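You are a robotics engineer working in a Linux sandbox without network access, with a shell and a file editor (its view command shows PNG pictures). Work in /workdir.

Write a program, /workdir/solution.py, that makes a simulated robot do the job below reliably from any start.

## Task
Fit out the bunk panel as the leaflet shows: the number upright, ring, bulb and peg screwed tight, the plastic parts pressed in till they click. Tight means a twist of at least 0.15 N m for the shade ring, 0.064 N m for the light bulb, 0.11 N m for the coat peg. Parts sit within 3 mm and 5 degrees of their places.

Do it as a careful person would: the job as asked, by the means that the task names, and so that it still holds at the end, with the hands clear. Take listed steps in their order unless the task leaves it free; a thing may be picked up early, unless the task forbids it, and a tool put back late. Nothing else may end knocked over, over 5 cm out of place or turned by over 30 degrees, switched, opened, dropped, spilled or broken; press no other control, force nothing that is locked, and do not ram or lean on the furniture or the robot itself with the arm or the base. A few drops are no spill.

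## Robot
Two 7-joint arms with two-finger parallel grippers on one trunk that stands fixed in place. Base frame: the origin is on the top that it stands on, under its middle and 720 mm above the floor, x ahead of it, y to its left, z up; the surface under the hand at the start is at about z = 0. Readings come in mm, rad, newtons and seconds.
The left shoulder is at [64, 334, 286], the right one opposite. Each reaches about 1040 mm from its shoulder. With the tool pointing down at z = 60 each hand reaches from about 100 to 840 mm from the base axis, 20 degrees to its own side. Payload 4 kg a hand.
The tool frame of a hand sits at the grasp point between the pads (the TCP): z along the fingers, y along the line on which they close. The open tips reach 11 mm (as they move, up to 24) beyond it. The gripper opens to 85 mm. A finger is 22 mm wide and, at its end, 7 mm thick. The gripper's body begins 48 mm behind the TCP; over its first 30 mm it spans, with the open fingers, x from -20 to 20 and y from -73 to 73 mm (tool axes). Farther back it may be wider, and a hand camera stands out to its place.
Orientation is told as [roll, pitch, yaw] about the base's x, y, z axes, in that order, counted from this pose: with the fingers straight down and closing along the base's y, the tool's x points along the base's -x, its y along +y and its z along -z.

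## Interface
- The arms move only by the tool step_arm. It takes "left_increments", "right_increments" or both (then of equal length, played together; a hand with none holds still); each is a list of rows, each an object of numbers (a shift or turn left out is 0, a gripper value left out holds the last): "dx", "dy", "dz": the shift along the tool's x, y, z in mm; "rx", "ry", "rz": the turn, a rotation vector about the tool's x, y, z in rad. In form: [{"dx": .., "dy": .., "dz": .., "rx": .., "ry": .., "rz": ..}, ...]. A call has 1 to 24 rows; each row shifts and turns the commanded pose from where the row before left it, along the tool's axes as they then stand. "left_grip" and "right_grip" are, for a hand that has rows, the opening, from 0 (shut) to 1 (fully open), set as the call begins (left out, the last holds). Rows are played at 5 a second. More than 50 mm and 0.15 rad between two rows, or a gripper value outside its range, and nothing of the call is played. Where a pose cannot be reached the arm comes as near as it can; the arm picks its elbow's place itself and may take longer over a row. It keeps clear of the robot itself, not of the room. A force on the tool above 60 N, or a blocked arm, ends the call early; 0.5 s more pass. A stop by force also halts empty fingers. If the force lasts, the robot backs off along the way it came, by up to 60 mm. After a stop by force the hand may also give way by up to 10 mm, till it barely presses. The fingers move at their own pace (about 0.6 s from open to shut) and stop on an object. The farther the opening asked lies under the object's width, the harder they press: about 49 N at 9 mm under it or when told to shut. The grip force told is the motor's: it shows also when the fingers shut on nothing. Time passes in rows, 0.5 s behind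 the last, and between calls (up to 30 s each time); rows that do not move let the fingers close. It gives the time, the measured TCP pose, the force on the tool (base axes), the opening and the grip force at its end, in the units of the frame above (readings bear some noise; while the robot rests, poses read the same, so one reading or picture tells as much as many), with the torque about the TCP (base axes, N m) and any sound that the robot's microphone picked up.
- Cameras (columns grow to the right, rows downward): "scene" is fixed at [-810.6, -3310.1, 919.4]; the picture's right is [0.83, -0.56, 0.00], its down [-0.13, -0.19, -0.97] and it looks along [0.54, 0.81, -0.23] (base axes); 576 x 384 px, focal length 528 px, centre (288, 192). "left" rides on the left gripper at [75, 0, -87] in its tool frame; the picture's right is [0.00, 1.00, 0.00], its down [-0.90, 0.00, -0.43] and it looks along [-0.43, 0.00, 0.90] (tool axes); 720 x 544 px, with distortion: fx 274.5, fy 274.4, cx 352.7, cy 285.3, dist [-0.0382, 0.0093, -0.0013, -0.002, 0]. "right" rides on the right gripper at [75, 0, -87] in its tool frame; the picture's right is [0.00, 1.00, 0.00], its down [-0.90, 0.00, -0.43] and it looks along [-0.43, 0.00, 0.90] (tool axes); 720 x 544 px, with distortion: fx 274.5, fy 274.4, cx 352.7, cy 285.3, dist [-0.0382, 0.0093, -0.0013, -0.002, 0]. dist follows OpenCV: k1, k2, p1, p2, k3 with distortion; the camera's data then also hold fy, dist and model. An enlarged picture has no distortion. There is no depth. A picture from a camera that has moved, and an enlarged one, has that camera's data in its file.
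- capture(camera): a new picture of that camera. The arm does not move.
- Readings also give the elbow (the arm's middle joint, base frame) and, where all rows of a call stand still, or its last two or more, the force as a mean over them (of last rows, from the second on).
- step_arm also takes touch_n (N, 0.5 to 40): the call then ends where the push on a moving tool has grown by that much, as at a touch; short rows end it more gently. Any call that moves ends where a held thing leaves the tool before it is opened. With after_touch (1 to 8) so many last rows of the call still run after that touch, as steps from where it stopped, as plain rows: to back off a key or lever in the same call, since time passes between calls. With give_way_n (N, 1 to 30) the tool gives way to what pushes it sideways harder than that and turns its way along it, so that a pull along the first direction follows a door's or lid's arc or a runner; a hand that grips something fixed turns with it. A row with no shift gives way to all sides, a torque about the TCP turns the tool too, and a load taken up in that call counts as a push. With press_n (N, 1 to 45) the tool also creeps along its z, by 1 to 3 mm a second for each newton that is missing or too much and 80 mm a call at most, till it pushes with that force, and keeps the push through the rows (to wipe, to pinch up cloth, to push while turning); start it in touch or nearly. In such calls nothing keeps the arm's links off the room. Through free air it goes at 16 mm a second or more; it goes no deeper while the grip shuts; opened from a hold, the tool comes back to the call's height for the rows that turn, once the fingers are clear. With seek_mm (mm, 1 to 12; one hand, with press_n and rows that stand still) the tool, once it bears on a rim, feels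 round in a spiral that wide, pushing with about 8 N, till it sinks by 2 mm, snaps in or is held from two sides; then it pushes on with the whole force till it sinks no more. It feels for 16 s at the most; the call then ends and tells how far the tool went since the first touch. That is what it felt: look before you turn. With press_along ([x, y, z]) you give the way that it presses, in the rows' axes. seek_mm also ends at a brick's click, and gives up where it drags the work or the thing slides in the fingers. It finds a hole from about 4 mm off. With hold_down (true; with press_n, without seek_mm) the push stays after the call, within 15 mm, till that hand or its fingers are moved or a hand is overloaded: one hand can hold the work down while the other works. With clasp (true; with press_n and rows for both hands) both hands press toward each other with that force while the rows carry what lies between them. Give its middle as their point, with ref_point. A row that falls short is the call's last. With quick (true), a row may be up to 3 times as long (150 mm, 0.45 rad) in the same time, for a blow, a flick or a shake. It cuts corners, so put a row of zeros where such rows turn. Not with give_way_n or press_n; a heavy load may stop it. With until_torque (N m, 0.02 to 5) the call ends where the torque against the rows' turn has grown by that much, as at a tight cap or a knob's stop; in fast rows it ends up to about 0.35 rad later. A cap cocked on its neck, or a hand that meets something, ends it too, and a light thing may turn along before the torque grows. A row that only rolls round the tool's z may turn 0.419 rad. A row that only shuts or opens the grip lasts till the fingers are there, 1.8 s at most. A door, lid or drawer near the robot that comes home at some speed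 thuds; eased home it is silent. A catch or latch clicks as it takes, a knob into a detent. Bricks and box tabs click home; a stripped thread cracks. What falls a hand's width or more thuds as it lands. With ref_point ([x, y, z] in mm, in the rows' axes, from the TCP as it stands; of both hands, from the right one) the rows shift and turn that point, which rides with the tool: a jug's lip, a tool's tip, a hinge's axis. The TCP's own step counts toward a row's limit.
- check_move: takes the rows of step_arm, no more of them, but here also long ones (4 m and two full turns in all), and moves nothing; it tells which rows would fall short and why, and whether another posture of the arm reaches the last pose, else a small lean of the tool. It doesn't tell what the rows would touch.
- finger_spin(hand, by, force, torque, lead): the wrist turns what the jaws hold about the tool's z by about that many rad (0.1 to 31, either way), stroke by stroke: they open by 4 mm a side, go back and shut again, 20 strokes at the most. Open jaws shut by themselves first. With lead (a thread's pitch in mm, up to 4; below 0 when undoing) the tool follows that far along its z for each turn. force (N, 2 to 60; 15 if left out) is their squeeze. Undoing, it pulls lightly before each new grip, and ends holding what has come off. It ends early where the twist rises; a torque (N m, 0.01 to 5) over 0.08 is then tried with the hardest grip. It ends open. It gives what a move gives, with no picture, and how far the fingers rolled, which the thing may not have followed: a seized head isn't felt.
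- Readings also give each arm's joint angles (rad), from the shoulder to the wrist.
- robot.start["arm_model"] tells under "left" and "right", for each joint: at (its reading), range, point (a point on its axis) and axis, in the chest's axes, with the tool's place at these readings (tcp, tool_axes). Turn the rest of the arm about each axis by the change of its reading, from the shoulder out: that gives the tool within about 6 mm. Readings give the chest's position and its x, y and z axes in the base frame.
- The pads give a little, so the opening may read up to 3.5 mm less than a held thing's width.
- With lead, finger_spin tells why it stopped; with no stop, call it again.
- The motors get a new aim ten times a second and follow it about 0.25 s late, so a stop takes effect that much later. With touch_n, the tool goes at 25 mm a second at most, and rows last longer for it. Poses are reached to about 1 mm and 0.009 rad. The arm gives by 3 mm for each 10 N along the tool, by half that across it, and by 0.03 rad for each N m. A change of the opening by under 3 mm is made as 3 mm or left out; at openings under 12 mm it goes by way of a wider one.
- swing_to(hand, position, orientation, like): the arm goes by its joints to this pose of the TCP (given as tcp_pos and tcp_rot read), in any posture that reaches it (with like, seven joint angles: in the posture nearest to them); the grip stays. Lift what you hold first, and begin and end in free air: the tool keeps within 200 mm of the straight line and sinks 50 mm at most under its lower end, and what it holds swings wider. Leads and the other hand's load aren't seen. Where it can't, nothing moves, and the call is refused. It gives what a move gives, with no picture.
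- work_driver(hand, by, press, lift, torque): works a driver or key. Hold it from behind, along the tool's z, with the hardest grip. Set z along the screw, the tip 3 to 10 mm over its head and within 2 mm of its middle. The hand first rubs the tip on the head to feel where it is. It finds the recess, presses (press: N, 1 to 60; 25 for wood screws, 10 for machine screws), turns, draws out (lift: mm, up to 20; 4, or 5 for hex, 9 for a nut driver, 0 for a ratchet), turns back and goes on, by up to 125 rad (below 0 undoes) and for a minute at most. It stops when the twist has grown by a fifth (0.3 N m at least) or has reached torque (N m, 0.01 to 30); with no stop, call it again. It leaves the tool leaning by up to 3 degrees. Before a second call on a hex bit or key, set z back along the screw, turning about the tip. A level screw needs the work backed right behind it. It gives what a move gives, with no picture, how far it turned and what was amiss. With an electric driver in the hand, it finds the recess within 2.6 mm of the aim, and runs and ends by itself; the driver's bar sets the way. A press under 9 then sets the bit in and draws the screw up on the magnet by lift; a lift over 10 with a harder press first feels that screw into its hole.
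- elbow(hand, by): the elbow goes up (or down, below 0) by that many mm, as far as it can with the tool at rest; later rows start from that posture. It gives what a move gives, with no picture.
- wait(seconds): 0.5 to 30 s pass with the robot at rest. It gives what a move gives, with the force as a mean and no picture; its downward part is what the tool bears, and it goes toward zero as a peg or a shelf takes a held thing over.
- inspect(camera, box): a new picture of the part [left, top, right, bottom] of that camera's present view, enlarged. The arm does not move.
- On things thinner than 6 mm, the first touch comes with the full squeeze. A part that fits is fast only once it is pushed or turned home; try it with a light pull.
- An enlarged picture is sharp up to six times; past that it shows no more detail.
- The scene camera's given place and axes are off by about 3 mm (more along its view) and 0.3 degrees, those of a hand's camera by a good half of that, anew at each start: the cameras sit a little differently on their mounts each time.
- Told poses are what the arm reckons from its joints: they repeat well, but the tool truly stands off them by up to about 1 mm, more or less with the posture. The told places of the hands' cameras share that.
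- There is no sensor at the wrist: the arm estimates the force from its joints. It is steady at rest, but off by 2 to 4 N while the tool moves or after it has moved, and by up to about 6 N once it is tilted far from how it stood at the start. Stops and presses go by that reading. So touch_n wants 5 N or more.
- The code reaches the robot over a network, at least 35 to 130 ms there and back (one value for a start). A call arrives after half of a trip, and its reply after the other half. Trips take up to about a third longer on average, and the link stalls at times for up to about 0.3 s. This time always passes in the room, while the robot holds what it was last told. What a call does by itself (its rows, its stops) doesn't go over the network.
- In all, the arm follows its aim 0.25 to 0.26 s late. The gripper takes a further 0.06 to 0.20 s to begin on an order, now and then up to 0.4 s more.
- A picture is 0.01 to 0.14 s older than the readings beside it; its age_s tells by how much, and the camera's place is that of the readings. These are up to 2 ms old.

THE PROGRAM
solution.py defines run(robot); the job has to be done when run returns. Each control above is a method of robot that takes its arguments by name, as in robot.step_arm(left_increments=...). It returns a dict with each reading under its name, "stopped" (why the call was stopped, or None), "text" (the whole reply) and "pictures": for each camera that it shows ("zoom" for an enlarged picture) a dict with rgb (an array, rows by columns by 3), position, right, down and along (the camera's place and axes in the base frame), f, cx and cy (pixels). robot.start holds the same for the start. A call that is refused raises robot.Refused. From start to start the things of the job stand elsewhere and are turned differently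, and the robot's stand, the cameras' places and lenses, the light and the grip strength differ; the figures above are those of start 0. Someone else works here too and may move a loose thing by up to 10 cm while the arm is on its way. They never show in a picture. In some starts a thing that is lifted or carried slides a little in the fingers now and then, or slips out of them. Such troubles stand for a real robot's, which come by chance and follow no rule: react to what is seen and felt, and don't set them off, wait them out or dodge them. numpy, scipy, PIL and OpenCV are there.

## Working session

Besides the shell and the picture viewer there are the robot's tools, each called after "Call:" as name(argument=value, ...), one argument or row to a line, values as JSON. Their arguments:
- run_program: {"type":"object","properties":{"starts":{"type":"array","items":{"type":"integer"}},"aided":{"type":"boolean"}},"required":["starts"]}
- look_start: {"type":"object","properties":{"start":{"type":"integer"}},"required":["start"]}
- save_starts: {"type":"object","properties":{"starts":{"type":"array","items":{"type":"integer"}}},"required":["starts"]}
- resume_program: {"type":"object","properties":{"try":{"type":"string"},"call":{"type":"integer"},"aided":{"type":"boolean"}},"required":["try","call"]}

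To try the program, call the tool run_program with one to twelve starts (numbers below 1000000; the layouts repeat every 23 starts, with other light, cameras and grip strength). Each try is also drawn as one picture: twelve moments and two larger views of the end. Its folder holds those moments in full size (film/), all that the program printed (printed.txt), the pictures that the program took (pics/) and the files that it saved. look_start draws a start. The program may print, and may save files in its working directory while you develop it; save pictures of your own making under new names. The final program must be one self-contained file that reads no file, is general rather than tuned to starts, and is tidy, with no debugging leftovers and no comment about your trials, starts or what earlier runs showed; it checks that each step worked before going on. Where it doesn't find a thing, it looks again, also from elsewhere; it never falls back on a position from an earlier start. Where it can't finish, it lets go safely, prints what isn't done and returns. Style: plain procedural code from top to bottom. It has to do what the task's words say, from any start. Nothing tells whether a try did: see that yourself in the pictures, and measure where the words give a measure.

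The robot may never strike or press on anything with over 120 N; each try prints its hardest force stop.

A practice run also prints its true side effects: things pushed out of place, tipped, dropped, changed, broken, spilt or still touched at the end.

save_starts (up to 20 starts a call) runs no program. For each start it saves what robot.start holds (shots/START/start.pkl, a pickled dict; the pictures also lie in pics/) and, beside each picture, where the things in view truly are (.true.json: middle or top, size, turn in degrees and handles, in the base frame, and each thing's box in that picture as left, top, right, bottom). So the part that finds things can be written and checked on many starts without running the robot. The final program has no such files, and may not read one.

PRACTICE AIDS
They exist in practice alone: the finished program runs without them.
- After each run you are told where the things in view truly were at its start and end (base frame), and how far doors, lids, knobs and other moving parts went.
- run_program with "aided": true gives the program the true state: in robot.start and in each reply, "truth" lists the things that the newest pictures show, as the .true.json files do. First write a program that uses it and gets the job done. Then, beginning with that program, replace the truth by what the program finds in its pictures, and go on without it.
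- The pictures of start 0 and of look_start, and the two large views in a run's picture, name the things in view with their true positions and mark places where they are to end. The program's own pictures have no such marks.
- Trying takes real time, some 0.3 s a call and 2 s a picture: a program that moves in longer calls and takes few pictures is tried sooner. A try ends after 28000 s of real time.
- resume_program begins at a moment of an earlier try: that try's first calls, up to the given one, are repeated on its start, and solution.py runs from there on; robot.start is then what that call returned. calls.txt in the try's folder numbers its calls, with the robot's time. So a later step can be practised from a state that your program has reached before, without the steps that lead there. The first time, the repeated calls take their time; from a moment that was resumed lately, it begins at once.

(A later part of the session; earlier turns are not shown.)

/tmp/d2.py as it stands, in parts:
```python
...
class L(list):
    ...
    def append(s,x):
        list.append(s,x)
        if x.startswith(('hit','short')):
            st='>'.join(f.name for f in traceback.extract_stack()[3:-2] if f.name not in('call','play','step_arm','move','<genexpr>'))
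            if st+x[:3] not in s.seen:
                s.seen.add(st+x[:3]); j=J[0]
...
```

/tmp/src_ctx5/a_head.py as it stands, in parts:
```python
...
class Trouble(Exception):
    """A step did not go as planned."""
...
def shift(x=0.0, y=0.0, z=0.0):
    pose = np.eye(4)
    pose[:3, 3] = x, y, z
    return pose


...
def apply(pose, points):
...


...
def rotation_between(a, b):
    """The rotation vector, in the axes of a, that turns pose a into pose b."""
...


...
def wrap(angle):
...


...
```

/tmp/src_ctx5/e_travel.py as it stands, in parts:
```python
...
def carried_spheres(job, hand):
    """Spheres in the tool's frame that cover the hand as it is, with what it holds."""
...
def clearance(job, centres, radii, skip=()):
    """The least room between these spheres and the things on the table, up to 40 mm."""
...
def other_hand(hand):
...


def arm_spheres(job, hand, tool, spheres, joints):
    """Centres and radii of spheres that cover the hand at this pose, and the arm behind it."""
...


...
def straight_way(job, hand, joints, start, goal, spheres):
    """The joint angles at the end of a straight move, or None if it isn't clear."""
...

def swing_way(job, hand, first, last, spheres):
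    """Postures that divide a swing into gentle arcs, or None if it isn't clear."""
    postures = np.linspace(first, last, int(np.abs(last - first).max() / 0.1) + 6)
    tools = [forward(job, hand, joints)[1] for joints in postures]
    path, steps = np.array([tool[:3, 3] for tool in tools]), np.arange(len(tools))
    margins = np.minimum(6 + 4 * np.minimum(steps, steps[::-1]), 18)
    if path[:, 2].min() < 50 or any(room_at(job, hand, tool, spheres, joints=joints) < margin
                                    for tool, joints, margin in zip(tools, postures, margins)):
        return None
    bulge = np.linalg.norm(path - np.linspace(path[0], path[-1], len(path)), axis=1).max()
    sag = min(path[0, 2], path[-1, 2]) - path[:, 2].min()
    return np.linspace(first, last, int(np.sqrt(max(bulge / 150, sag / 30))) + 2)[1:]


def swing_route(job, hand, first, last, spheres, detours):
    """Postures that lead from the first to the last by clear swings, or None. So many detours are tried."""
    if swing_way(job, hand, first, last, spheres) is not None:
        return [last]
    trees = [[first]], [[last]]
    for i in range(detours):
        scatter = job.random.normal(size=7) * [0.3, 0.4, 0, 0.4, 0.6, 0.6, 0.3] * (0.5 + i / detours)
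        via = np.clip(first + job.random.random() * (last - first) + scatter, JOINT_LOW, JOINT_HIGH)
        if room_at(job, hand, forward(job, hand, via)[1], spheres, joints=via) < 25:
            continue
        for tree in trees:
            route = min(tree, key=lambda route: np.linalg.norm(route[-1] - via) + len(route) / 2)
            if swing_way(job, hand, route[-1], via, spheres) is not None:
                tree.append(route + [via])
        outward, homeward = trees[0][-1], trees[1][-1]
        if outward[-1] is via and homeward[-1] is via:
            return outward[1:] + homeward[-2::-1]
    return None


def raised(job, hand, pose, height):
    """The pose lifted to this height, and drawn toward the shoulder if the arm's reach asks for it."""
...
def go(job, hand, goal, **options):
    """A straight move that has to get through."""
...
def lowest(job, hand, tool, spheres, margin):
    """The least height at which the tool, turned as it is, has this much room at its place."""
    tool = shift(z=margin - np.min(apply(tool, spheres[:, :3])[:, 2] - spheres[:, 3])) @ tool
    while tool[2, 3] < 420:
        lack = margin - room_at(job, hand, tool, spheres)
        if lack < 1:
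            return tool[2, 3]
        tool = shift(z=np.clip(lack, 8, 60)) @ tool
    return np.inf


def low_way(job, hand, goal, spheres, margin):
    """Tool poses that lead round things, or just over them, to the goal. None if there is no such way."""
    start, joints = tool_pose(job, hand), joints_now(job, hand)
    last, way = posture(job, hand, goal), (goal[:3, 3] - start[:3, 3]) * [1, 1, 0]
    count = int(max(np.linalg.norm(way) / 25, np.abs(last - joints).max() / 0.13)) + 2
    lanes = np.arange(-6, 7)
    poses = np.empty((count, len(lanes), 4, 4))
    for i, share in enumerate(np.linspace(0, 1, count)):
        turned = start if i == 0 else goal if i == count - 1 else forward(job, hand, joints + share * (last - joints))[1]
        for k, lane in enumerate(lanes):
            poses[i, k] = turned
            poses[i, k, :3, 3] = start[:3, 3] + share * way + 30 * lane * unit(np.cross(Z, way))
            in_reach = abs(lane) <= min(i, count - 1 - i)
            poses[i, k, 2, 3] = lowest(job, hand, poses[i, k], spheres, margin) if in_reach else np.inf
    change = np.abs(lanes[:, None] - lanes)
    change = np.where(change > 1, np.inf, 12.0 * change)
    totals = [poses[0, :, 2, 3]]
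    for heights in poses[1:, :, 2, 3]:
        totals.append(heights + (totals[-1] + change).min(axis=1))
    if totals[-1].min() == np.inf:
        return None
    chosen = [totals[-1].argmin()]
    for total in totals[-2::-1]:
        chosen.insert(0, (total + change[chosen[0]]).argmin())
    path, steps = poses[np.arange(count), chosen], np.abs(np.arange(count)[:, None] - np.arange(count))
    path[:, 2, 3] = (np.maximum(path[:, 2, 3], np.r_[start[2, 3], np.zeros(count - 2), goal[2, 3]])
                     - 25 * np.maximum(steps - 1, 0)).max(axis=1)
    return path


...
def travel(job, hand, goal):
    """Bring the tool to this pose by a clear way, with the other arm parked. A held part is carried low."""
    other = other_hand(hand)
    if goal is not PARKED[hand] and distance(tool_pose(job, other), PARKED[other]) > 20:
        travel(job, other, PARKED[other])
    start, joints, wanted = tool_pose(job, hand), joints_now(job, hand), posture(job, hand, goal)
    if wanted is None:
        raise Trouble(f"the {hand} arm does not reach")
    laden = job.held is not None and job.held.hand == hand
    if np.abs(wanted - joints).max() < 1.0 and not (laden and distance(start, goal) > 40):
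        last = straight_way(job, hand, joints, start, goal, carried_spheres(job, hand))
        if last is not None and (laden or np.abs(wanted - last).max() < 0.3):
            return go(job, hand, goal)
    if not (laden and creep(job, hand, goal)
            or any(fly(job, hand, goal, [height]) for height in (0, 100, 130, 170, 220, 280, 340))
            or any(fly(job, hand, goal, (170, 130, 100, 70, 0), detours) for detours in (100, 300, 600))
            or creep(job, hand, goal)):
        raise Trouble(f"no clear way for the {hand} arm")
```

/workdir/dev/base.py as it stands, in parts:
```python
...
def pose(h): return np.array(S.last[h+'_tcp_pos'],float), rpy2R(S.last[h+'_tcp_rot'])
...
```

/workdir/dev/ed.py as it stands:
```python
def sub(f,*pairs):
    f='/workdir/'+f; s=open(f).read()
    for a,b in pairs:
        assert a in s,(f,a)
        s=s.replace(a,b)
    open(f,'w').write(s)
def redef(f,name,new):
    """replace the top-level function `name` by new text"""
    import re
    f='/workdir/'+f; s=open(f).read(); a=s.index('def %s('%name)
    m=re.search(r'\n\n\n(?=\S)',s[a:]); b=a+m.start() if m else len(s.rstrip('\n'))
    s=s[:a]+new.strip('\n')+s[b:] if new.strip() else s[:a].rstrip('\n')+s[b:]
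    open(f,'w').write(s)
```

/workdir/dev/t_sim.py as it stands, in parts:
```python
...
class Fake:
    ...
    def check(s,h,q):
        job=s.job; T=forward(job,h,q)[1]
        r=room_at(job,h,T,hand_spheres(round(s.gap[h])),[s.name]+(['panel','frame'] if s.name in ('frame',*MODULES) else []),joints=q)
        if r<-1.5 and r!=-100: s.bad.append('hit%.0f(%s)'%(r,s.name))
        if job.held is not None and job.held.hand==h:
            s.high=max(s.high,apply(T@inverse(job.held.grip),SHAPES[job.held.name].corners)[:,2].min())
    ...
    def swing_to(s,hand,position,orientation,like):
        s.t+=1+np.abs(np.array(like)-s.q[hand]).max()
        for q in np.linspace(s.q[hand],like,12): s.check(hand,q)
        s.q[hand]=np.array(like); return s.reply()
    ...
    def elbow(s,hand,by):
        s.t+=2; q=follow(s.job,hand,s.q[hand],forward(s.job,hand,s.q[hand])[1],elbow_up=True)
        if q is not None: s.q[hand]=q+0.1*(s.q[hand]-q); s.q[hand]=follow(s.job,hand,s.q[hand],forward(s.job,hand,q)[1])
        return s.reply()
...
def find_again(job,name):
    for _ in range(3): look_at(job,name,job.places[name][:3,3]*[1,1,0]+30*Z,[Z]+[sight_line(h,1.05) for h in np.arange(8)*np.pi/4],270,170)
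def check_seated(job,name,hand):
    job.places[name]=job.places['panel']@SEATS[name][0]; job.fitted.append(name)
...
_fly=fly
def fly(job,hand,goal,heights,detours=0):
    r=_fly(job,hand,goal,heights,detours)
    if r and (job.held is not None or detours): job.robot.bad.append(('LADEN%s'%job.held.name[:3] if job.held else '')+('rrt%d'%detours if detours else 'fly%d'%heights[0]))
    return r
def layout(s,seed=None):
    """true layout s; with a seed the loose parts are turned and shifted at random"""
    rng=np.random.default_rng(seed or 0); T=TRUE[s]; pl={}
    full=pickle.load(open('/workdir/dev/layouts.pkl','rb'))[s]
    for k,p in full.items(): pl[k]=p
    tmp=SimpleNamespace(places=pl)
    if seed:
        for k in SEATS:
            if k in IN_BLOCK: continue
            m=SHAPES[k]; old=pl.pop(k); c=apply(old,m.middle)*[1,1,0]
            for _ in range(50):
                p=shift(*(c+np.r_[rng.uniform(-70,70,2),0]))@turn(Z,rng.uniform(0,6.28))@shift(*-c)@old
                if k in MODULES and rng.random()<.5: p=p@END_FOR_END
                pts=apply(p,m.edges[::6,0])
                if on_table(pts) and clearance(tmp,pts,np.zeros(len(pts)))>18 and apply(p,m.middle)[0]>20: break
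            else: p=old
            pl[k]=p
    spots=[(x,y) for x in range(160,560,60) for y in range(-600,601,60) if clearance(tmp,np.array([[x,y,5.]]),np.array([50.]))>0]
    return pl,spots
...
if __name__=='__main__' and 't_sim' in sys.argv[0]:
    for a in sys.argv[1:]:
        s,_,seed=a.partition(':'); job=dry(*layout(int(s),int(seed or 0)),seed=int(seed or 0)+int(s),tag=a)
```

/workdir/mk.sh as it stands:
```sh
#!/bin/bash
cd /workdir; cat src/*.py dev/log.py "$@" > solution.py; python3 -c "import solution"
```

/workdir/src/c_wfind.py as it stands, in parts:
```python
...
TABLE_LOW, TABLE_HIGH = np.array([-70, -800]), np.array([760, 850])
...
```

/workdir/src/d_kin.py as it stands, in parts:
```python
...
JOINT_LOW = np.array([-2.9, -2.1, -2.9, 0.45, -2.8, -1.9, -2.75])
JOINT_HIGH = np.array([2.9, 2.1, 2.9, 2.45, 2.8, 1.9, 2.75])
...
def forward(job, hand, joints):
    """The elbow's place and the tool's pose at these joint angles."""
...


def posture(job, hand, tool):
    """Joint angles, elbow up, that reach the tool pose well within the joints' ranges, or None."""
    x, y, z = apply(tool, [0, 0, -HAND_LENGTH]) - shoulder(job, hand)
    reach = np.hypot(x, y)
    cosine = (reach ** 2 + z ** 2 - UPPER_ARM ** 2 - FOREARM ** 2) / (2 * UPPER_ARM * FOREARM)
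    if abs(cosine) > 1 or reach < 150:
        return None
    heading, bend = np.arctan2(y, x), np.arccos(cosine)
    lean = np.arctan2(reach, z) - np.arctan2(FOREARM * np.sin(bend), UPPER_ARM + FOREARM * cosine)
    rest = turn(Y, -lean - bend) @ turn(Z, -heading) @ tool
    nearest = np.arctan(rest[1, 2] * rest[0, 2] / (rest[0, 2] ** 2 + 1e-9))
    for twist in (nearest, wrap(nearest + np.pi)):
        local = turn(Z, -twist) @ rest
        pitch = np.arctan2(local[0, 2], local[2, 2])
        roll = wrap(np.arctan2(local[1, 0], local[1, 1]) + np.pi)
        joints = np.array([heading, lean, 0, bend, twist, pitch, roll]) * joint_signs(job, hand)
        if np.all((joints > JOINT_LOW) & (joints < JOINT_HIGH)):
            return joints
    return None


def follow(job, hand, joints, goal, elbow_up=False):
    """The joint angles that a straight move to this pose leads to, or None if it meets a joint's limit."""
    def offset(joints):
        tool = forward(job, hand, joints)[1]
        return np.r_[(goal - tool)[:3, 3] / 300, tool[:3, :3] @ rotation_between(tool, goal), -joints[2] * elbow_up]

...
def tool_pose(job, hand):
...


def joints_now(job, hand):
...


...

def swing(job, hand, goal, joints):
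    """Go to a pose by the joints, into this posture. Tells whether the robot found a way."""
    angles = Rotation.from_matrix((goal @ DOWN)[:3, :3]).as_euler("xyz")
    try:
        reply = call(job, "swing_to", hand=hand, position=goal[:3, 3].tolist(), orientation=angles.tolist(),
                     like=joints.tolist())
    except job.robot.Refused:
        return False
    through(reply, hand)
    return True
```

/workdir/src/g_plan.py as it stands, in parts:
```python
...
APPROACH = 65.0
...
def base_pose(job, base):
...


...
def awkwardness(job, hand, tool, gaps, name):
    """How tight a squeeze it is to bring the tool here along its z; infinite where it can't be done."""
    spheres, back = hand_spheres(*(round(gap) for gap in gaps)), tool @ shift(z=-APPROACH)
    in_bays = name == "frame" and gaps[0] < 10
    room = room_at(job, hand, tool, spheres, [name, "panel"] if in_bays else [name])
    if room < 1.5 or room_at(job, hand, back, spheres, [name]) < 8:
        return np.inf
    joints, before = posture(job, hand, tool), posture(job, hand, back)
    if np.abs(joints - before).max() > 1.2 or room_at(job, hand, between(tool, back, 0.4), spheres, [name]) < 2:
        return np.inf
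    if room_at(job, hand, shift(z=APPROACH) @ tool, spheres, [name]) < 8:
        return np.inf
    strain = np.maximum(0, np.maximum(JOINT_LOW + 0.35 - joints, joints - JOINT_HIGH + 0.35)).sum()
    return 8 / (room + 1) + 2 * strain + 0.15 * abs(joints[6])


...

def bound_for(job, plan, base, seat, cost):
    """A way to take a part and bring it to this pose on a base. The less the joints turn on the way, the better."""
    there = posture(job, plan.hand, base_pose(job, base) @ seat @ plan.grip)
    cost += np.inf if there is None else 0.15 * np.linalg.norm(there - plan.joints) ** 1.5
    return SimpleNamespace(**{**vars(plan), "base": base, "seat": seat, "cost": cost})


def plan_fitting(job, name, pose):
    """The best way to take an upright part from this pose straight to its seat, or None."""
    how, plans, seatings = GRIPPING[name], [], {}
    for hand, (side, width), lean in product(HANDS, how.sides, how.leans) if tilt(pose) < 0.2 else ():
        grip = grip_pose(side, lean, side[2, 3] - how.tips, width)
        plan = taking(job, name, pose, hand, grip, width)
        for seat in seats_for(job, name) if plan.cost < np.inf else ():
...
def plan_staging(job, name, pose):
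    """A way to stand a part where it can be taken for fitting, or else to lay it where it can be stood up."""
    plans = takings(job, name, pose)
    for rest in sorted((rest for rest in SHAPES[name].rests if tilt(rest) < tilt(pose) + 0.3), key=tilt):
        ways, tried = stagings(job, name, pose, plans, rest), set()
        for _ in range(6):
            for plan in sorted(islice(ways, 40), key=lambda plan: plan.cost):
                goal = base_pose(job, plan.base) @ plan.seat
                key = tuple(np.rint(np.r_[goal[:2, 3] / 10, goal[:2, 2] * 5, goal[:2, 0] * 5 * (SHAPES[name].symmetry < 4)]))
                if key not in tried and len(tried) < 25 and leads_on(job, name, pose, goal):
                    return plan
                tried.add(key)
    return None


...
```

```bash
cd /workdir && cat > /tmp/ed7.py <<'E'
exec(open('/workdir/dev/ed.py').read())
f='src/e_travel.py'
redef(f,'room_at','''
def over_table(tool, spheres):
    return np.min(spheres[:, :3] @ tool[2, :3] - spheres[:, 3]) + tool[2, 3]


def room_at(job, hand, tool, spheres, skip=(), joints=None):
    """The room that hand and arm have with the tool at this pose; below 0 where they don't fit or reach."""
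    if joints is None and over_table(tool, spheres) > 1:
        joints = posture(job, hand, tool)
    if joints is None or over_table(tool, spheres) <= 1:
        return -100.0
    centres, radii = arm_spheres(job, hand, tool, spheres, joints)
    parked, parked_radii = job.parked[other_hand(hand)]
    return min(clearance(job, centres, radii, skip), np.min(cdist(centres, parked) - radii[:, None] - parked_radii))
''')
redef(f,'swing_way','''
def sweep(first, last):
    """About how far the hand goes in a swing between these postures."""
    return np.linalg.norm((last - first) * [700, 700, 350, 550, 250, 350, 100])


def swing_room(job, hand, joints, spheres):
    tool = forward(job, hand, joints)[1]
    room = min(room_at(job, hand, tool, spheres, joints=joints), over_table(tool, spheres))
    return room if np.all((tool[:2, 3] > TABLE_LOW - 100) & (tool[:2, 3] < TABLE_HIGH + 100)) else -100.0
''')
redef(f,'swing_route','''
def swing_route(job, hand, first, last, spheres, margin, tries):
    """Postures that lead from the first to the last by swings with this much room, or None.

    Where the direct swing isn't clear, random routes are grown from both ends till they meet.
    """
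    ends = [(end, max(swing_room(job, hand, end, spheres), 1) - 1) for end in (first, last)]

    def farthest(start, aim):
        share, room, reached = 0.0, 10, start
        while share < 1:
            share = min(1.0, share + max(room, 6) / (sweep(start, aim) + 1))
            joints = start + share * (aim - start)
            room = swing_room(job, hand, joints, spheres)
            if room < min(margin, *(there + 0.04 * sweep(joints, end) for end, there in ends)):
                return reached
            reached = joints
        return aim

    route, trees = [first, last] if farthest(first, last) is last else None, ([[first]], [[last]])
    for i in range(tries if route is None else 0):
        scatter = job.random.normal(size=7) * [0.4, 0.4, 0, 0.4, 0.8, 0.8, 0.5] * job.random.uniform(0.2, 1.5)
        aim = np.clip(first + job.random.beta(0.4, 0.4) * (last - first) + scatter, JOINT_LOW, JOINT_HIGH)
        for tree in trees[::1 if i % 2 else -1]:
            branch = min(tree, key=lambda branch: sweep(branch[-1], aim))
            aim = farthest(branch[-1], aim)
            if aim is not branch[-1]:
                tree.append(branch + [aim])
        if trees[0][-1][-1] is trees[1][-1][-1]:
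            route = trees[0][-1] + trees[1][-1][-2::-1]
            break
    if route is None:
        return None
    short = [0]
    while short[-1] < len(route) - 1:
        short.append(next(k for k in range(len(route) - 1, 0, -1)
                          if k == short[-1] + 1 or farthest(route[short[-1]], route[k]) is route[k]))
    return [route[k] for k in short[1:]]


def swing_along(job, hand, route):
    """Swing through these postures, in arcs gentle enough for the robot to take as they are. Tells whether it did."""
    for joints in route:
        path = np.array([forward(job, hand, on)[1][:3, 3] for on in np.linspace(joints_now(job, hand), joints, 20)])
        bulge = np.linalg.norm(path - np.linspace(path[0], path[-1], len(path)), axis=1).max()
        sag = min(path[0, 2], path[-1, 2]) - path[:, 2].min()
        stages = np.linspace(joints_now(job, hand), joints, int(np.sqrt(max(bulge / 150, sag / 30))) + 2)
        if not all(swing(job, hand, stage) for stage in stages[1:]):
            return False
    return True
''')
redef(f,'fly','''
def fly(job, hand, goal, height, margin=18, tries=0):
    """Rise toward this height, swing over with this much room and come down to a pose. Tells whether there was a way."""
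    spheres = carried_spheres(job, hand)

    def highest(pose, joints):
        for level in np.arange(height, pose[2, 3], -30):
            up = raised(job, hand, pose, level)
            there = straight_way(job, hand, joints, pose, up, spheres)
            if there is not None and room_at(job, hand, up, spheres, joints=there) > margin:
                return up, there
        return pose, joints

    up, first = highest(tool_pose(job, hand), joints_now(job, hand))
    _, last = highest(goal, posture(job, hand, goal))
    route = swing_route(job, hand, first, last, spheres, margin, tries)
    if route is None:
        return False
    go(job, hand, up)
    if not swing_along(job, hand, route):
        return False
    go(job, hand, goal)
    return True
''')
sub(f,('''            or any(fly(job, hand, goal, [height]) for height in (0, 100, 130, 170, 220, 280, 340))
            or any(fly(job, hand, goal, (170, 130, 100, 70, 0), detours) for detours in (100, 300, 600))
''','''            or any(fly(job, hand, goal, height) for height in (0, 70, 100, 130, 170, 220, 280, 340))
            or any(fly(job, hand, goal, height, margin, 600) for height, margin in ((130, 18), (100, 12), (0, 7)))
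'''),("    tool = shift(z=margin - np.min(apply(tool, spheres[:, :3])[:, 2] - spheres[:, 3])) @ tool\n","    tool = shift(z=margin - over_table(tool, spheres)) @ tool\n"))
sub('src/d_kin.py',('''def swing(job, hand, goal, joints):
    """Go to a pose by the joints, into this posture. Tells whether the robot found a way."""
''','''def swing(job, hand, joints):
    """Go by the joints into this posture. Tells whether the robot found a way."""
    goal = forward(job, hand, joints)[1]
'''),("tool[:3, :3] @ rotation_between(tool, goal), -joints[2] * elbow_up]","tool[:3, :3] @ rotation_between(tool, goal), droop * elbow_up]"),
("        tool = forward(job, hand, joints)[1]\n        return np.r_","        tool, droop = forward(job, hand, joints)[1], np.clip(joints[2], -0.22, 0.22) - joints[2]\n        return np.r_"))
sub('src/g_plan.py',("shift(z=APPROACH) @ tool, spheres, [name]) < 8:","shift(z=30) @ tool, spheres, [name]) < 2:"))
sub('dev/t_sim.py',("s.q[hand]=q+0.1*(s.q[hand]-q); s.q[hand]=follow(s.job,hand,s.q[hand],forward(s.job,hand,q)[1])","s.q[hand]=q"),
("def fly(job,hand,goal,heights,detours=0):\n    r=_fly(job,hand,goal,heights,detours)","def fly(job,hand,goal,height,margin=18,detours=0):\n    r=_fly(job,hand,goal,height,margin,detours)"),("'rrt%d'%detours if detours else 'fly%d'%heights[0]","'rrt%d'%margin if detours else 'fly%d'%height"),
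("np.linspace(s.q[hand],like,12)","np.linspace(s.q[hand],like,30)"),("s.bad.append('hit%.0f(%s)'%(r,s.name))","s.bad.append('hit%.0f(%s)'%(r//5*5,s.name))"))
E
python3 /tmp/ed7.py; export OMP_NUM_THREADS=1; (timeout 560 python3 dev/t_sim.py 2 7 0 1 3 4 6 8 9 10 > /tmp/s1.txt 2>&1 &  timeout 560 python3 dev/t_sim.py 21 11 12 13 15 18 19 22 > /tmp/s2.txt 2>&1; wait); cut -c1-250 /tmp/s1.txt /tmp/s2.txt
```

```text
2 cpu 36 sim 1168 high 376 takes 25 {'rrt18': 5, 'LADENblafly130': 1, 'LADENpegfly340': 1, 'LADENtilrrt18': 1} {} All parts are fitted.
7 cpu 24 sim 1123 high 131 takes 23 {'hit-10(blue module)': 1} {} All parts are fitted.
0 cpu 22 sim 1060 high 275 takes 23 {'rrt18': 1, 'LADENorafly280': 1, 'LADENblurrt18': 1} {} All parts are fitted.
1 cpu 27 sim 1166 high 523 takes 25 {'rrt18': 1, 'LADENpegrrt18': 1} {} All parts are fitted.
3 cpu 22 sim 999 high 1156 takes 20 {'LADENorarrt18': 1, 'LADENblufly170': 1, 'LADENpegfly340': 1} {} All parts are fitted.
4 cpu 27 sim 1164 high 106 takes 24 {'rrt18': 1, 'LADENblafly130': 1} {} All parts are fitted.
6 cpu 19 sim 1021 high 320 takes 22 {'rrt18': 1, 'LADENorafly70': 1, 'LADENpegrrt18': 1} {} All parts are fitted.
8 cpu 26 sim 1125 high 129 takes 25 {'LADENblufly130': 1, 'rrt18': 2} {} All parts are fitted.
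9 cpu 34 sim 1094 high 464 takes 22 {'LADENorarrt18': 1, 'hit-5(blue module)': 2, 'hit-10(blue module)': 1, 'LADENpegfly340': 1} {} All parts are fitted.
10 cpu 38 sim 1089 high 97 takes 23 {'rrt18': 1} {} All parts are fitted.
21 cpu 25 sim 1125 high 97 takes 24 {'rrt18': 2} {} All parts are fitted.
11 cpu 20 sim 960 high 389 takes 18 {'rrt18': 1, 'LADENpegfly340': 1} {} All parts are fitted.
12 cpu 30 sim 1121 high 259 takes 26 {'hit-5(holder)': 1, 'hit-10(holder)': 3, 'LADENorafly130': 1, 'rrt18': 1} {} All parts are fitted.
13 cpu 23 sim 1102 high 294 takes 23 {'rrt18': 2} {} All parts are fitted.
15 cpu 25 sim 1129 high 709 takes 24 {'LADENorarrt18': 1} {} All parts are fitted.
18 cpu 21 sim 1059 high 348 takes 21 {'LADENbulfly340': 1, 'rrt18': 1} {} All parts are fitted.
19 cpu 25 sim 1106 high 277 takes 24 {'rrt18': 1, 'LADENpegfly130': 1} {} All parts are fitted.
22 cpu 21 sim 997 high 125 takes 20 {'rrt18': 4} {} All parts are fitted.
```

```bash
cd /workdir && cat > /tmp/ed8.py <<'E'
exec(open('/workdir/dev/ed.py').read())
f='src/e_travel.py'
sub('src/d_kin.py',('''def posture(job, hand, tool):
    """Joint angles, elbow up, that reach the tool pose well within the joints' ranges, or None."""
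''','''def posture(job, hand, tool, near=None):
    """Joint angles, elbow up, that reach the tool pose well within the joints' ranges, or None.

    Of the wrist's two ways, that is taken which is nearer to the posture `near`, or else less twisted.
    """
'''),('''    nearest = np.arctan(rest[1, 2] * rest[0, 2] / (rest[0, 2] ** 2 + 1e-9))
    for twist in (nearest, wrap(nearest + np.pi)):
''','''    least, ways = np.arctan(rest[1, 2] * rest[0, 2] / (rest[0, 2] ** 2 + 1e-9)), []
    for twist in (least, wrap(least + np.pi)):
'''),('''            return joints
    return None


def follow''','''            if near is None:
                return joints
            ways.append(joints)
    return min(ways, key=lambda joints: np.linalg.norm(joints - near), default=None)


def follow'''))
sub(f,("    last, way = posture(job, hand, goal), (goal","    last, way = posture(job, hand, goal, joints), (goal"),
("    _, last = highest(goal, posture(job, hand, goal))","    _, last = highest(goal, posture(job, hand, goal, first if job.held else None))"),
('''    start, joints, wanted = tool_pose(job, hand), joints_now(job, hand), posture(job, hand, goal)
    if wanted is None:
        raise Trouble(f"the {hand} arm does not reach")
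    laden = job.held is not None and job.held.hand == hand
''','''    start, joints, laden = tool_pose(job, hand), joints_now(job, hand), job.held is not None and job.held.hand == hand
    wanted = posture(job, hand, goal, joints if laden else None)
    if wanted is None:
        raise Trouble(f"the {hand} arm does not reach")
'''),("    return room if np.all((tool[:2, 3] > TABLE_LOW - 100) & (tool[:2, 3] < TABLE_HIGH + 100)) else -100.0","    return room if np.all((tool[:3, 3] > [*TABLE_LOW - 100, 0]) & (tool[:3, 3] < [*TABLE_HIGH, 520])) else -100.0"))
sub('src/g_plan.py',("base_pose(job, base) @ seat @ plan.grip)\n    cost +=","base_pose(job, base) @ seat @ plan.grip, plan.joints)\n    cost +="))
sub('dev/t_sim.py',("def layout(s,seed=None):","""_creep=creep
def creep(job,hand,goal,margin=14):
    q=joints_now(job,hand); r=_creep(job,hand,goal,margin)
    if not r and job.held and '-v' in sys.argv:
        sp=carried_spheres(job,hand); p=low_way(job,hand,goal,sp,margin); why='noway'
        if p is not None:
            j=q
            for i,T in enumerate(p):
                j2=follow(job,hand,j,T)
                if j2 is None or room_at(job,hand,T,sp,joints=j2)<7: why='%s at %d/%d %s %s'%('limit' if j2 is None else 'room %.0f'%room_at(job,hand,T,sp,joints=j2),i,len(p),j,T[:3,3].round()); break
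                j=j2; u=follow(job,hand,j,T,elbow_up=True) if abs(j[2])>.4 else None; j=j if u is None else u
        sys.stdout.write('   %s %s -> %s %s\\n'%(job.held.name,q,posture(job,hand,goal,q),why))
    return r
def layout(s,seed=None):"""),("for a in sys.argv[1:]:\n        s,_,seed","for a in [a for a in sys.argv[1:] if a!='-v']:\n        s,_,seed"))
E
python3 /tmp/ed8.py; export OMP_NUM_THREADS=1; (timeout 560 python3 dev/t_sim.py -v 2 7 0 1 3 4 6 8 9 10 > /tmp/s1.txt 2>&1 &  timeout 560 python3 dev/t_sim.py -v 21 11 12 13 15 18 19 22 > /tmp/s2.txt 2>&1; wait); cut -c1-250 /tmp/s1.txt /tmp/s2.txt | sed 's/All parts are fitted./OK/'
```

```text
   black module [0.21 1.09 0.   1.04 0.   1.54 0.  ] -> [-0.32  1.04 -0.    1.91  1.99 -1.12 -0.2 ] limit at 15/22 [ 0.05  0.65 -0.31  2.42  2.8   0.51 -1.94] [ 481. -206.   51.]
   peg [-1.46  0.71  0.02  2.43  0.12  0.66  0.02] -> [-0.2   0.78  0.    2.08 -0.65  0.87 -0.28] noway
   tile [2.8  0.79 0.05 2.43 0.34 0.7  0.01] -> [ 0.29  0.95 -0.    1.66  0.17  1.31  0.12] noway
2 cpu 40 sim 1169 high 313 takes 25 {'rrt18': 5, 'LADENblarrt18': 1, 'LADENpegfly340': 1, 'LADENtilrrt12': 1} {} OK
7 cpu 25 sim 1123 high 131 takes 23 {'hit-10(blue module)': 1} {} OK
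   orange module [-0.93  1.03 -0.22  1.2   0.32  1.45  0.14] -> [ 0.03  1.03 -0.    1.99 -1.68 -1.06  0.15] limit at 16/21 [-0.19  0.7   0.45  2.45 -2.99  0.52  2.16] [ 436. -608.   49.]
   blue module [-0.94  1.04 -0.    1.15 -0.24  1.42 -0.41] -> [-1.35  1.04 -0.    1.91  1.97 -1.11 -0.21] limit at 15/21 [-1.09  0.69 -0.37  2.44  2.99  0.56 -2.22] [ 392. -624.   50.]
0 cpu 23 sim 1061 high 376 takes 23 {'LADENorafly340': 1, 'rrt18': 1, 'LADENblurrt18': 1} {} OK
   peg [-0.56  0.75 -0.22  1.82 -0.13  0.89 -0.62] -> [ 0.32  1.    0.    1.93 -1.99 -1.13  0.23] limit at 12/17 [ 0.6   0.77  0.75  2.37 -2.97  0.24  1.39] [476. 437.  58.]
1 cpu 28 sim 1167 high 484 takes 25 {'rrt18': 2, 'LADENpegrrt18': 1} {} OK
   orange module [1.13 0.91 0.   1.47 0.11 1.28 0.15] -> [-0.07  1.08 -0.    1.7   2.3  -1.27 -0.31] limit at 13/21 [ 0.4   0.58 -0.33  2.43  3.02  0.46 -1.88] [398. -39.  77.]
   blue module [ 0.29  1.21  0.    0.74 -0.28  1.63 -0.54] -> [-0.18  1.03 -0.    1.96  1.83 -1.08 -0.16] limit at 16/22 [ 0.22  0.69 -0.29  2.35  2.85  0.51 -2.25] [ 486. -125.   50.]
   peg [-0.26  0.84  0.26  1.6  -0.03  1.07  0.49] -> [ 0.6   0.98  0.    2.11  1.52 -1.04 -0.06] limit at 26/29 [-0.13  1.1  -0.99  2.36  2.99  0.27 -1.46] [240. -62.  57.]
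3 cpu 26 sim 1004 high 487 takes 20 {'LADENorarrt18': 1, 'LADENblurrt18': 1, 'LADENpegrrt18': 1} {} OK
   black module [ 0.26  0.97 -0.    1.32 -0.13  1.36 -0.2 ] -> [-0.32  1.04 -0.    1.91  1.99 -1.12 -0.2 ] limit at 15/21 [-0.26  0.71 -0.52  2.4   2.99  0.44 -1.97] [ 462. -192.   50.]
4 cpu 29 sim 1162 high 106 takes 24 {'rrt18': 1, 'LADENblafly130': 1} {} OK
   orange module [ 1.25  1.22 -0.    0.63 -0.21  1.46  2.25] -> [ 1.25  1.24  0.    0.6  -0.09  1.06  0.36] noway
   peg [-0.2   0.78 -0.    1.71 -0.02  1.04 -0.03] -> [ 0.74  1.03  0.    1.79 -2.41 -1.28  0.25] limit at 11/20 [ 0.3   0.63  0.32  2.42 -2.87  0.47  1.87] [498. 314.  57.]
6 cpu 20 sim 1020 high 301 takes 22 {'rrt18': 1, 'LADENorafly70': 1, 'LADENpegrrt18': 1} {} OK
   blue module [ 0.19  0.85  0.22  1.65 -0.18  1.19  0.11] -> [-0.64  1.04 -0.    1.9   2.29 -1.17 -0.17] limit at 13/20 [-0.46  0.62 -0.4   2.38  2.88  0.28 -1.69] [ 455. -341.   52.]
8 cpu 27 sim 1125 high 129 takes 25 {'LADENblufly130': 1, 'rrt18': 2} {} OK
   orange module [1.33 0.91 0.02 1.47 0.59 1.   0.92] -> [ 1.58  1.05  0.    1.82 -1.73 -1.07  0.31] room -24 at 16/19 [ 1.67  0.91  0.38  2.21 -0.74 -0.61 -0.28] [ 325. -121.   56.]
   peg [-1.21  0.7  -0.09  2.39  1.55 -0.58 -0.09] -> [1.15 0.9  0.   1.71 1.03 0.96 0.66] limit at 10/23 [ 0.38  0.35  0.34  2.29  3.01 -0.3  -1.75] [427. 292. 110.]
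9 cpu 34 sim 1095 high 454 takes 22 {'LADENorarrt18': 1, 'hit-5(blue module)': 2, 'hit-10(blue module)': 1, 'rrt18': 1, 'LADENpegfly340': 1} {} OK
10 cpu 34 sim 1092 high 97 takes 23 {'rrt18': 2} {} OK
21 cpu 28 sim 1130 high 97 takes 24 {'rrt18': 4} {} OK
   peg [-0.5   1.17  0.    0.77  0.12  1.56  0.3 ] -> [ 0.52  1.    0.    1.95  1.69 -1.06 -0.23] limit at 24/33 [ 0.17  0.71 -0.43  2.41  3.    0.57 -1.93] [436.  47.  58.]
11 cpu 22 sim 959 high 472 takes 18 {'rrt18': 1, 'LADENpegrrt18': 1} {} OK
   orange module [-1.04  0.67 -0.09  2.18 -1.11  0.53 -0.61] -> [ 0.21  1.02 -0.    2.15 -1.76 -1.04 -0.04] limit at 12/14 [ 0.27  0.83  0.29  2.19  1.2   0.61 -2.99] [ 399. -526.   45.]
12 cpu 31 sim 1118 high 259 takes 26 {'hit-5(holder)': 1, 'hit-10(holder)': 3, 'LADENorafly130': 1, 'rrt18': 2} {} OK
13 cpu 23 sim 1102 high 294 takes 23 {'rrt18': 2} {} OK
   orange module [1.32 0.7  0.01 2.06 0.16 0.89 0.13] -> [-1.18  1.02 -0.    2.11  2.23 -1.06 -0.01] limit at 16/21 [-0.48  0.57 -0.21  2.38 -1.47  0.43  2.95] [ 404. -313.   73.]
15 cpu 27 sim 1128 high 489 takes 24 {'LADENorarrt18': 1} {} OK
   bulb [ 0.62  0.96 -0.01  1.44 -0.31  1.35 -0.35] -> [ 0.28  0.88 -0.    2.07  2.08 -1.13 -0.19] limit at 15/21 [ 0.85  0.5  -0.22  2.36  3.01  0.28 -2.44] [279.  69.  94.]
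18 cpu 22 sim 1056 high 348 takes 21 {'LADENbulfly340': 1, 'rrt18': 2} {} OK
19 cpu 27 sim 1121 high 277 takes 24 {'rrt18': 1} {} OK
22 cpu 23 sim 1000 high 125 takes 20 {'rrt18': 5} {} OK
```

```bash
cd /workdir && cat > /tmp/ed9.py <<'E'
exec(open('/workdir/dev/ed.py').read())
redef('src/g_plan.py','bound_for','''
def bound_for(job, plan, base, seat, cost):
    """A way to take a part and bring it to this pose on a base.

    The less the joints turn on the way, the better. A wrist that has to bend through straight is worst.
    """
    there = posture(job, plan.hand, base_pose(job, base) @ seat @ plan.grip, plan.joints)
    if there is None:
        cost = np.inf
    else:
        cost += 0.15 * np.linalg.norm(there - plan.joints) ** 1.5 + 4 * (there[5] * plan.joints[5] < 0.1)
    return SimpleNamespace(**{**vars(plan), "base": base, "seat": seat, "cost": cost})
''')
sub('src/g_plan.py',("islice(ways, 40)","islice(ways, 300)"),("for _ in range(6):\n            for plan in sorted(islice","for _ in range(3):\n            for plan in sorted(islice"))
E
python3 /tmp/ed9.py; export OMP_NUM_THREADS=1; (timeout 560 python3 dev/t_sim.py -v 2 7 0 1 3 4 6 8 9 10 > /tmp/s1.txt 2>&1 &  timeout 560 python3 dev/t_sim.py -v 21 11 12 13 15 18 19 22 > /tmp/s2.txt 2>&1; wait); cut -c1-250 /tmp/s1.txt /tmp/s2.txt | sed 's/All parts are fitted./OK/'
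```

```text
   peg [-1.46  0.71  0.02  2.43  0.12  0.66  0.02] -> [-0.2   0.78  0.    2.08 -0.65  0.87 -0.28] noway
   peg [ 1.04  0.71  0.07  2.28 -2.23 -0.68  0.25] -> [ 1.65  0.93  0.    1.64 -2.46 -1.18 -2.64] room -25 at 22/24 [ 1.81  0.89  0.39  1.69 -2.7  -1.04 -2.09] [216. -53.  58.]
   tile [2.8  0.79 0.05 2.43 0.34 0.7  0.01] -> [ 0.29  0.95 -0.    1.66  0.17  1.31  0.12] noway
2 cpu 45 sim 1169 high 484 takes 25 {'rrt18': 4, 'LADENpegfly340': 1, 'LADENpegfly220': 1, 'LADENtilrrt18': 1} {} OK
7 cpu 27 sim 1074 high 131 takes 23 {'hit-10(blue module)': 1} {} OK
0 cpu 25 sim 1063 high 97 takes 23 {} {} OK
1 cpu 34 sim 1209 high 99 takes 25 {'rrt18': 4} {} OK
3 cpu 24 sim 1030 high 133 takes 20 {'rrt18': 1} {} OK
4 cpu 30 sim 1188 high 99 takes 24 {'rrt18': 1} {} OK
   orange module [ 1.25  1.22 -0.    0.63 -0.21  1.46  2.25] -> [ 1.25  1.24  0.    0.6  -0.09  1.06  0.36] noway
6 cpu 24 sim 1043 high 97 takes 22 {'rrt18': 2, 'LADENorafly70': 1} {} OK
   bulb [ 1.02  0.7  -0.02  1.8  -0.3   0.57  1.32] -> [1.48 0.92 0.   1.88 1.47 1.05 0.39] room 3 at 14/15 [1.71 0.92 0.37 1.78 1.03 0.82 0.72] [ 368. -107.   94.]
8 cpu 33 sim 1120 high 139 takes 25 {'LADENbulfly170': 1, 'rrt18': 2} {} OK
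9 cpu 39 sim 1122 high 128 takes 22 {'rrt18': 3} {} OK
10 cpu 41 sim 1084 high 97 takes 23 {'rrt18': 1} {} OK
21 cpu 27 sim 1133 high 97 takes 24 {'rrt18': 4} {} OK
11 cpu 23 sim 947 high 97 takes 18 {'rrt18': 3} {} OK
12 cpu 38 sim 1161 high 259 takes 26 {'hit-5(holder)': 1, 'hit-10(holder)': 3, 'rrt18': 3} {} OK
13 cpu 26 sim 1123 high 294 takes 23 {'rrt18': 2} {} OK
15 cpu 30 sim 1148 high 95 takes 24 {'rrt18': 1} {} OK
18 cpu 22 sim 1052 high 126 takes 21 {'rrt18': 1} {} OK
19 cpu 28 sim 1132 high 277 takes 24 {'rrt18': 1} {} OK
22 cpu 25 sim 1023 high 125 takes 20 {'rrt18': 3} {} OK
```

```bash
cd /workdir && ./mk.sh && cp -r src /tmp/src_a && export OMP_NUM_THREADS=1 && L="0 1 2 3 4 6 7 8 9 10 11 12 13 15 18 19 21 22" && (nohup python3 dev/t_sim.py $(for s in 1 2 3; do for l in $L; do echo $l:$s; done; done) > /tmp/r1.txt 2>&1 &)
```

```text
(no output)
```

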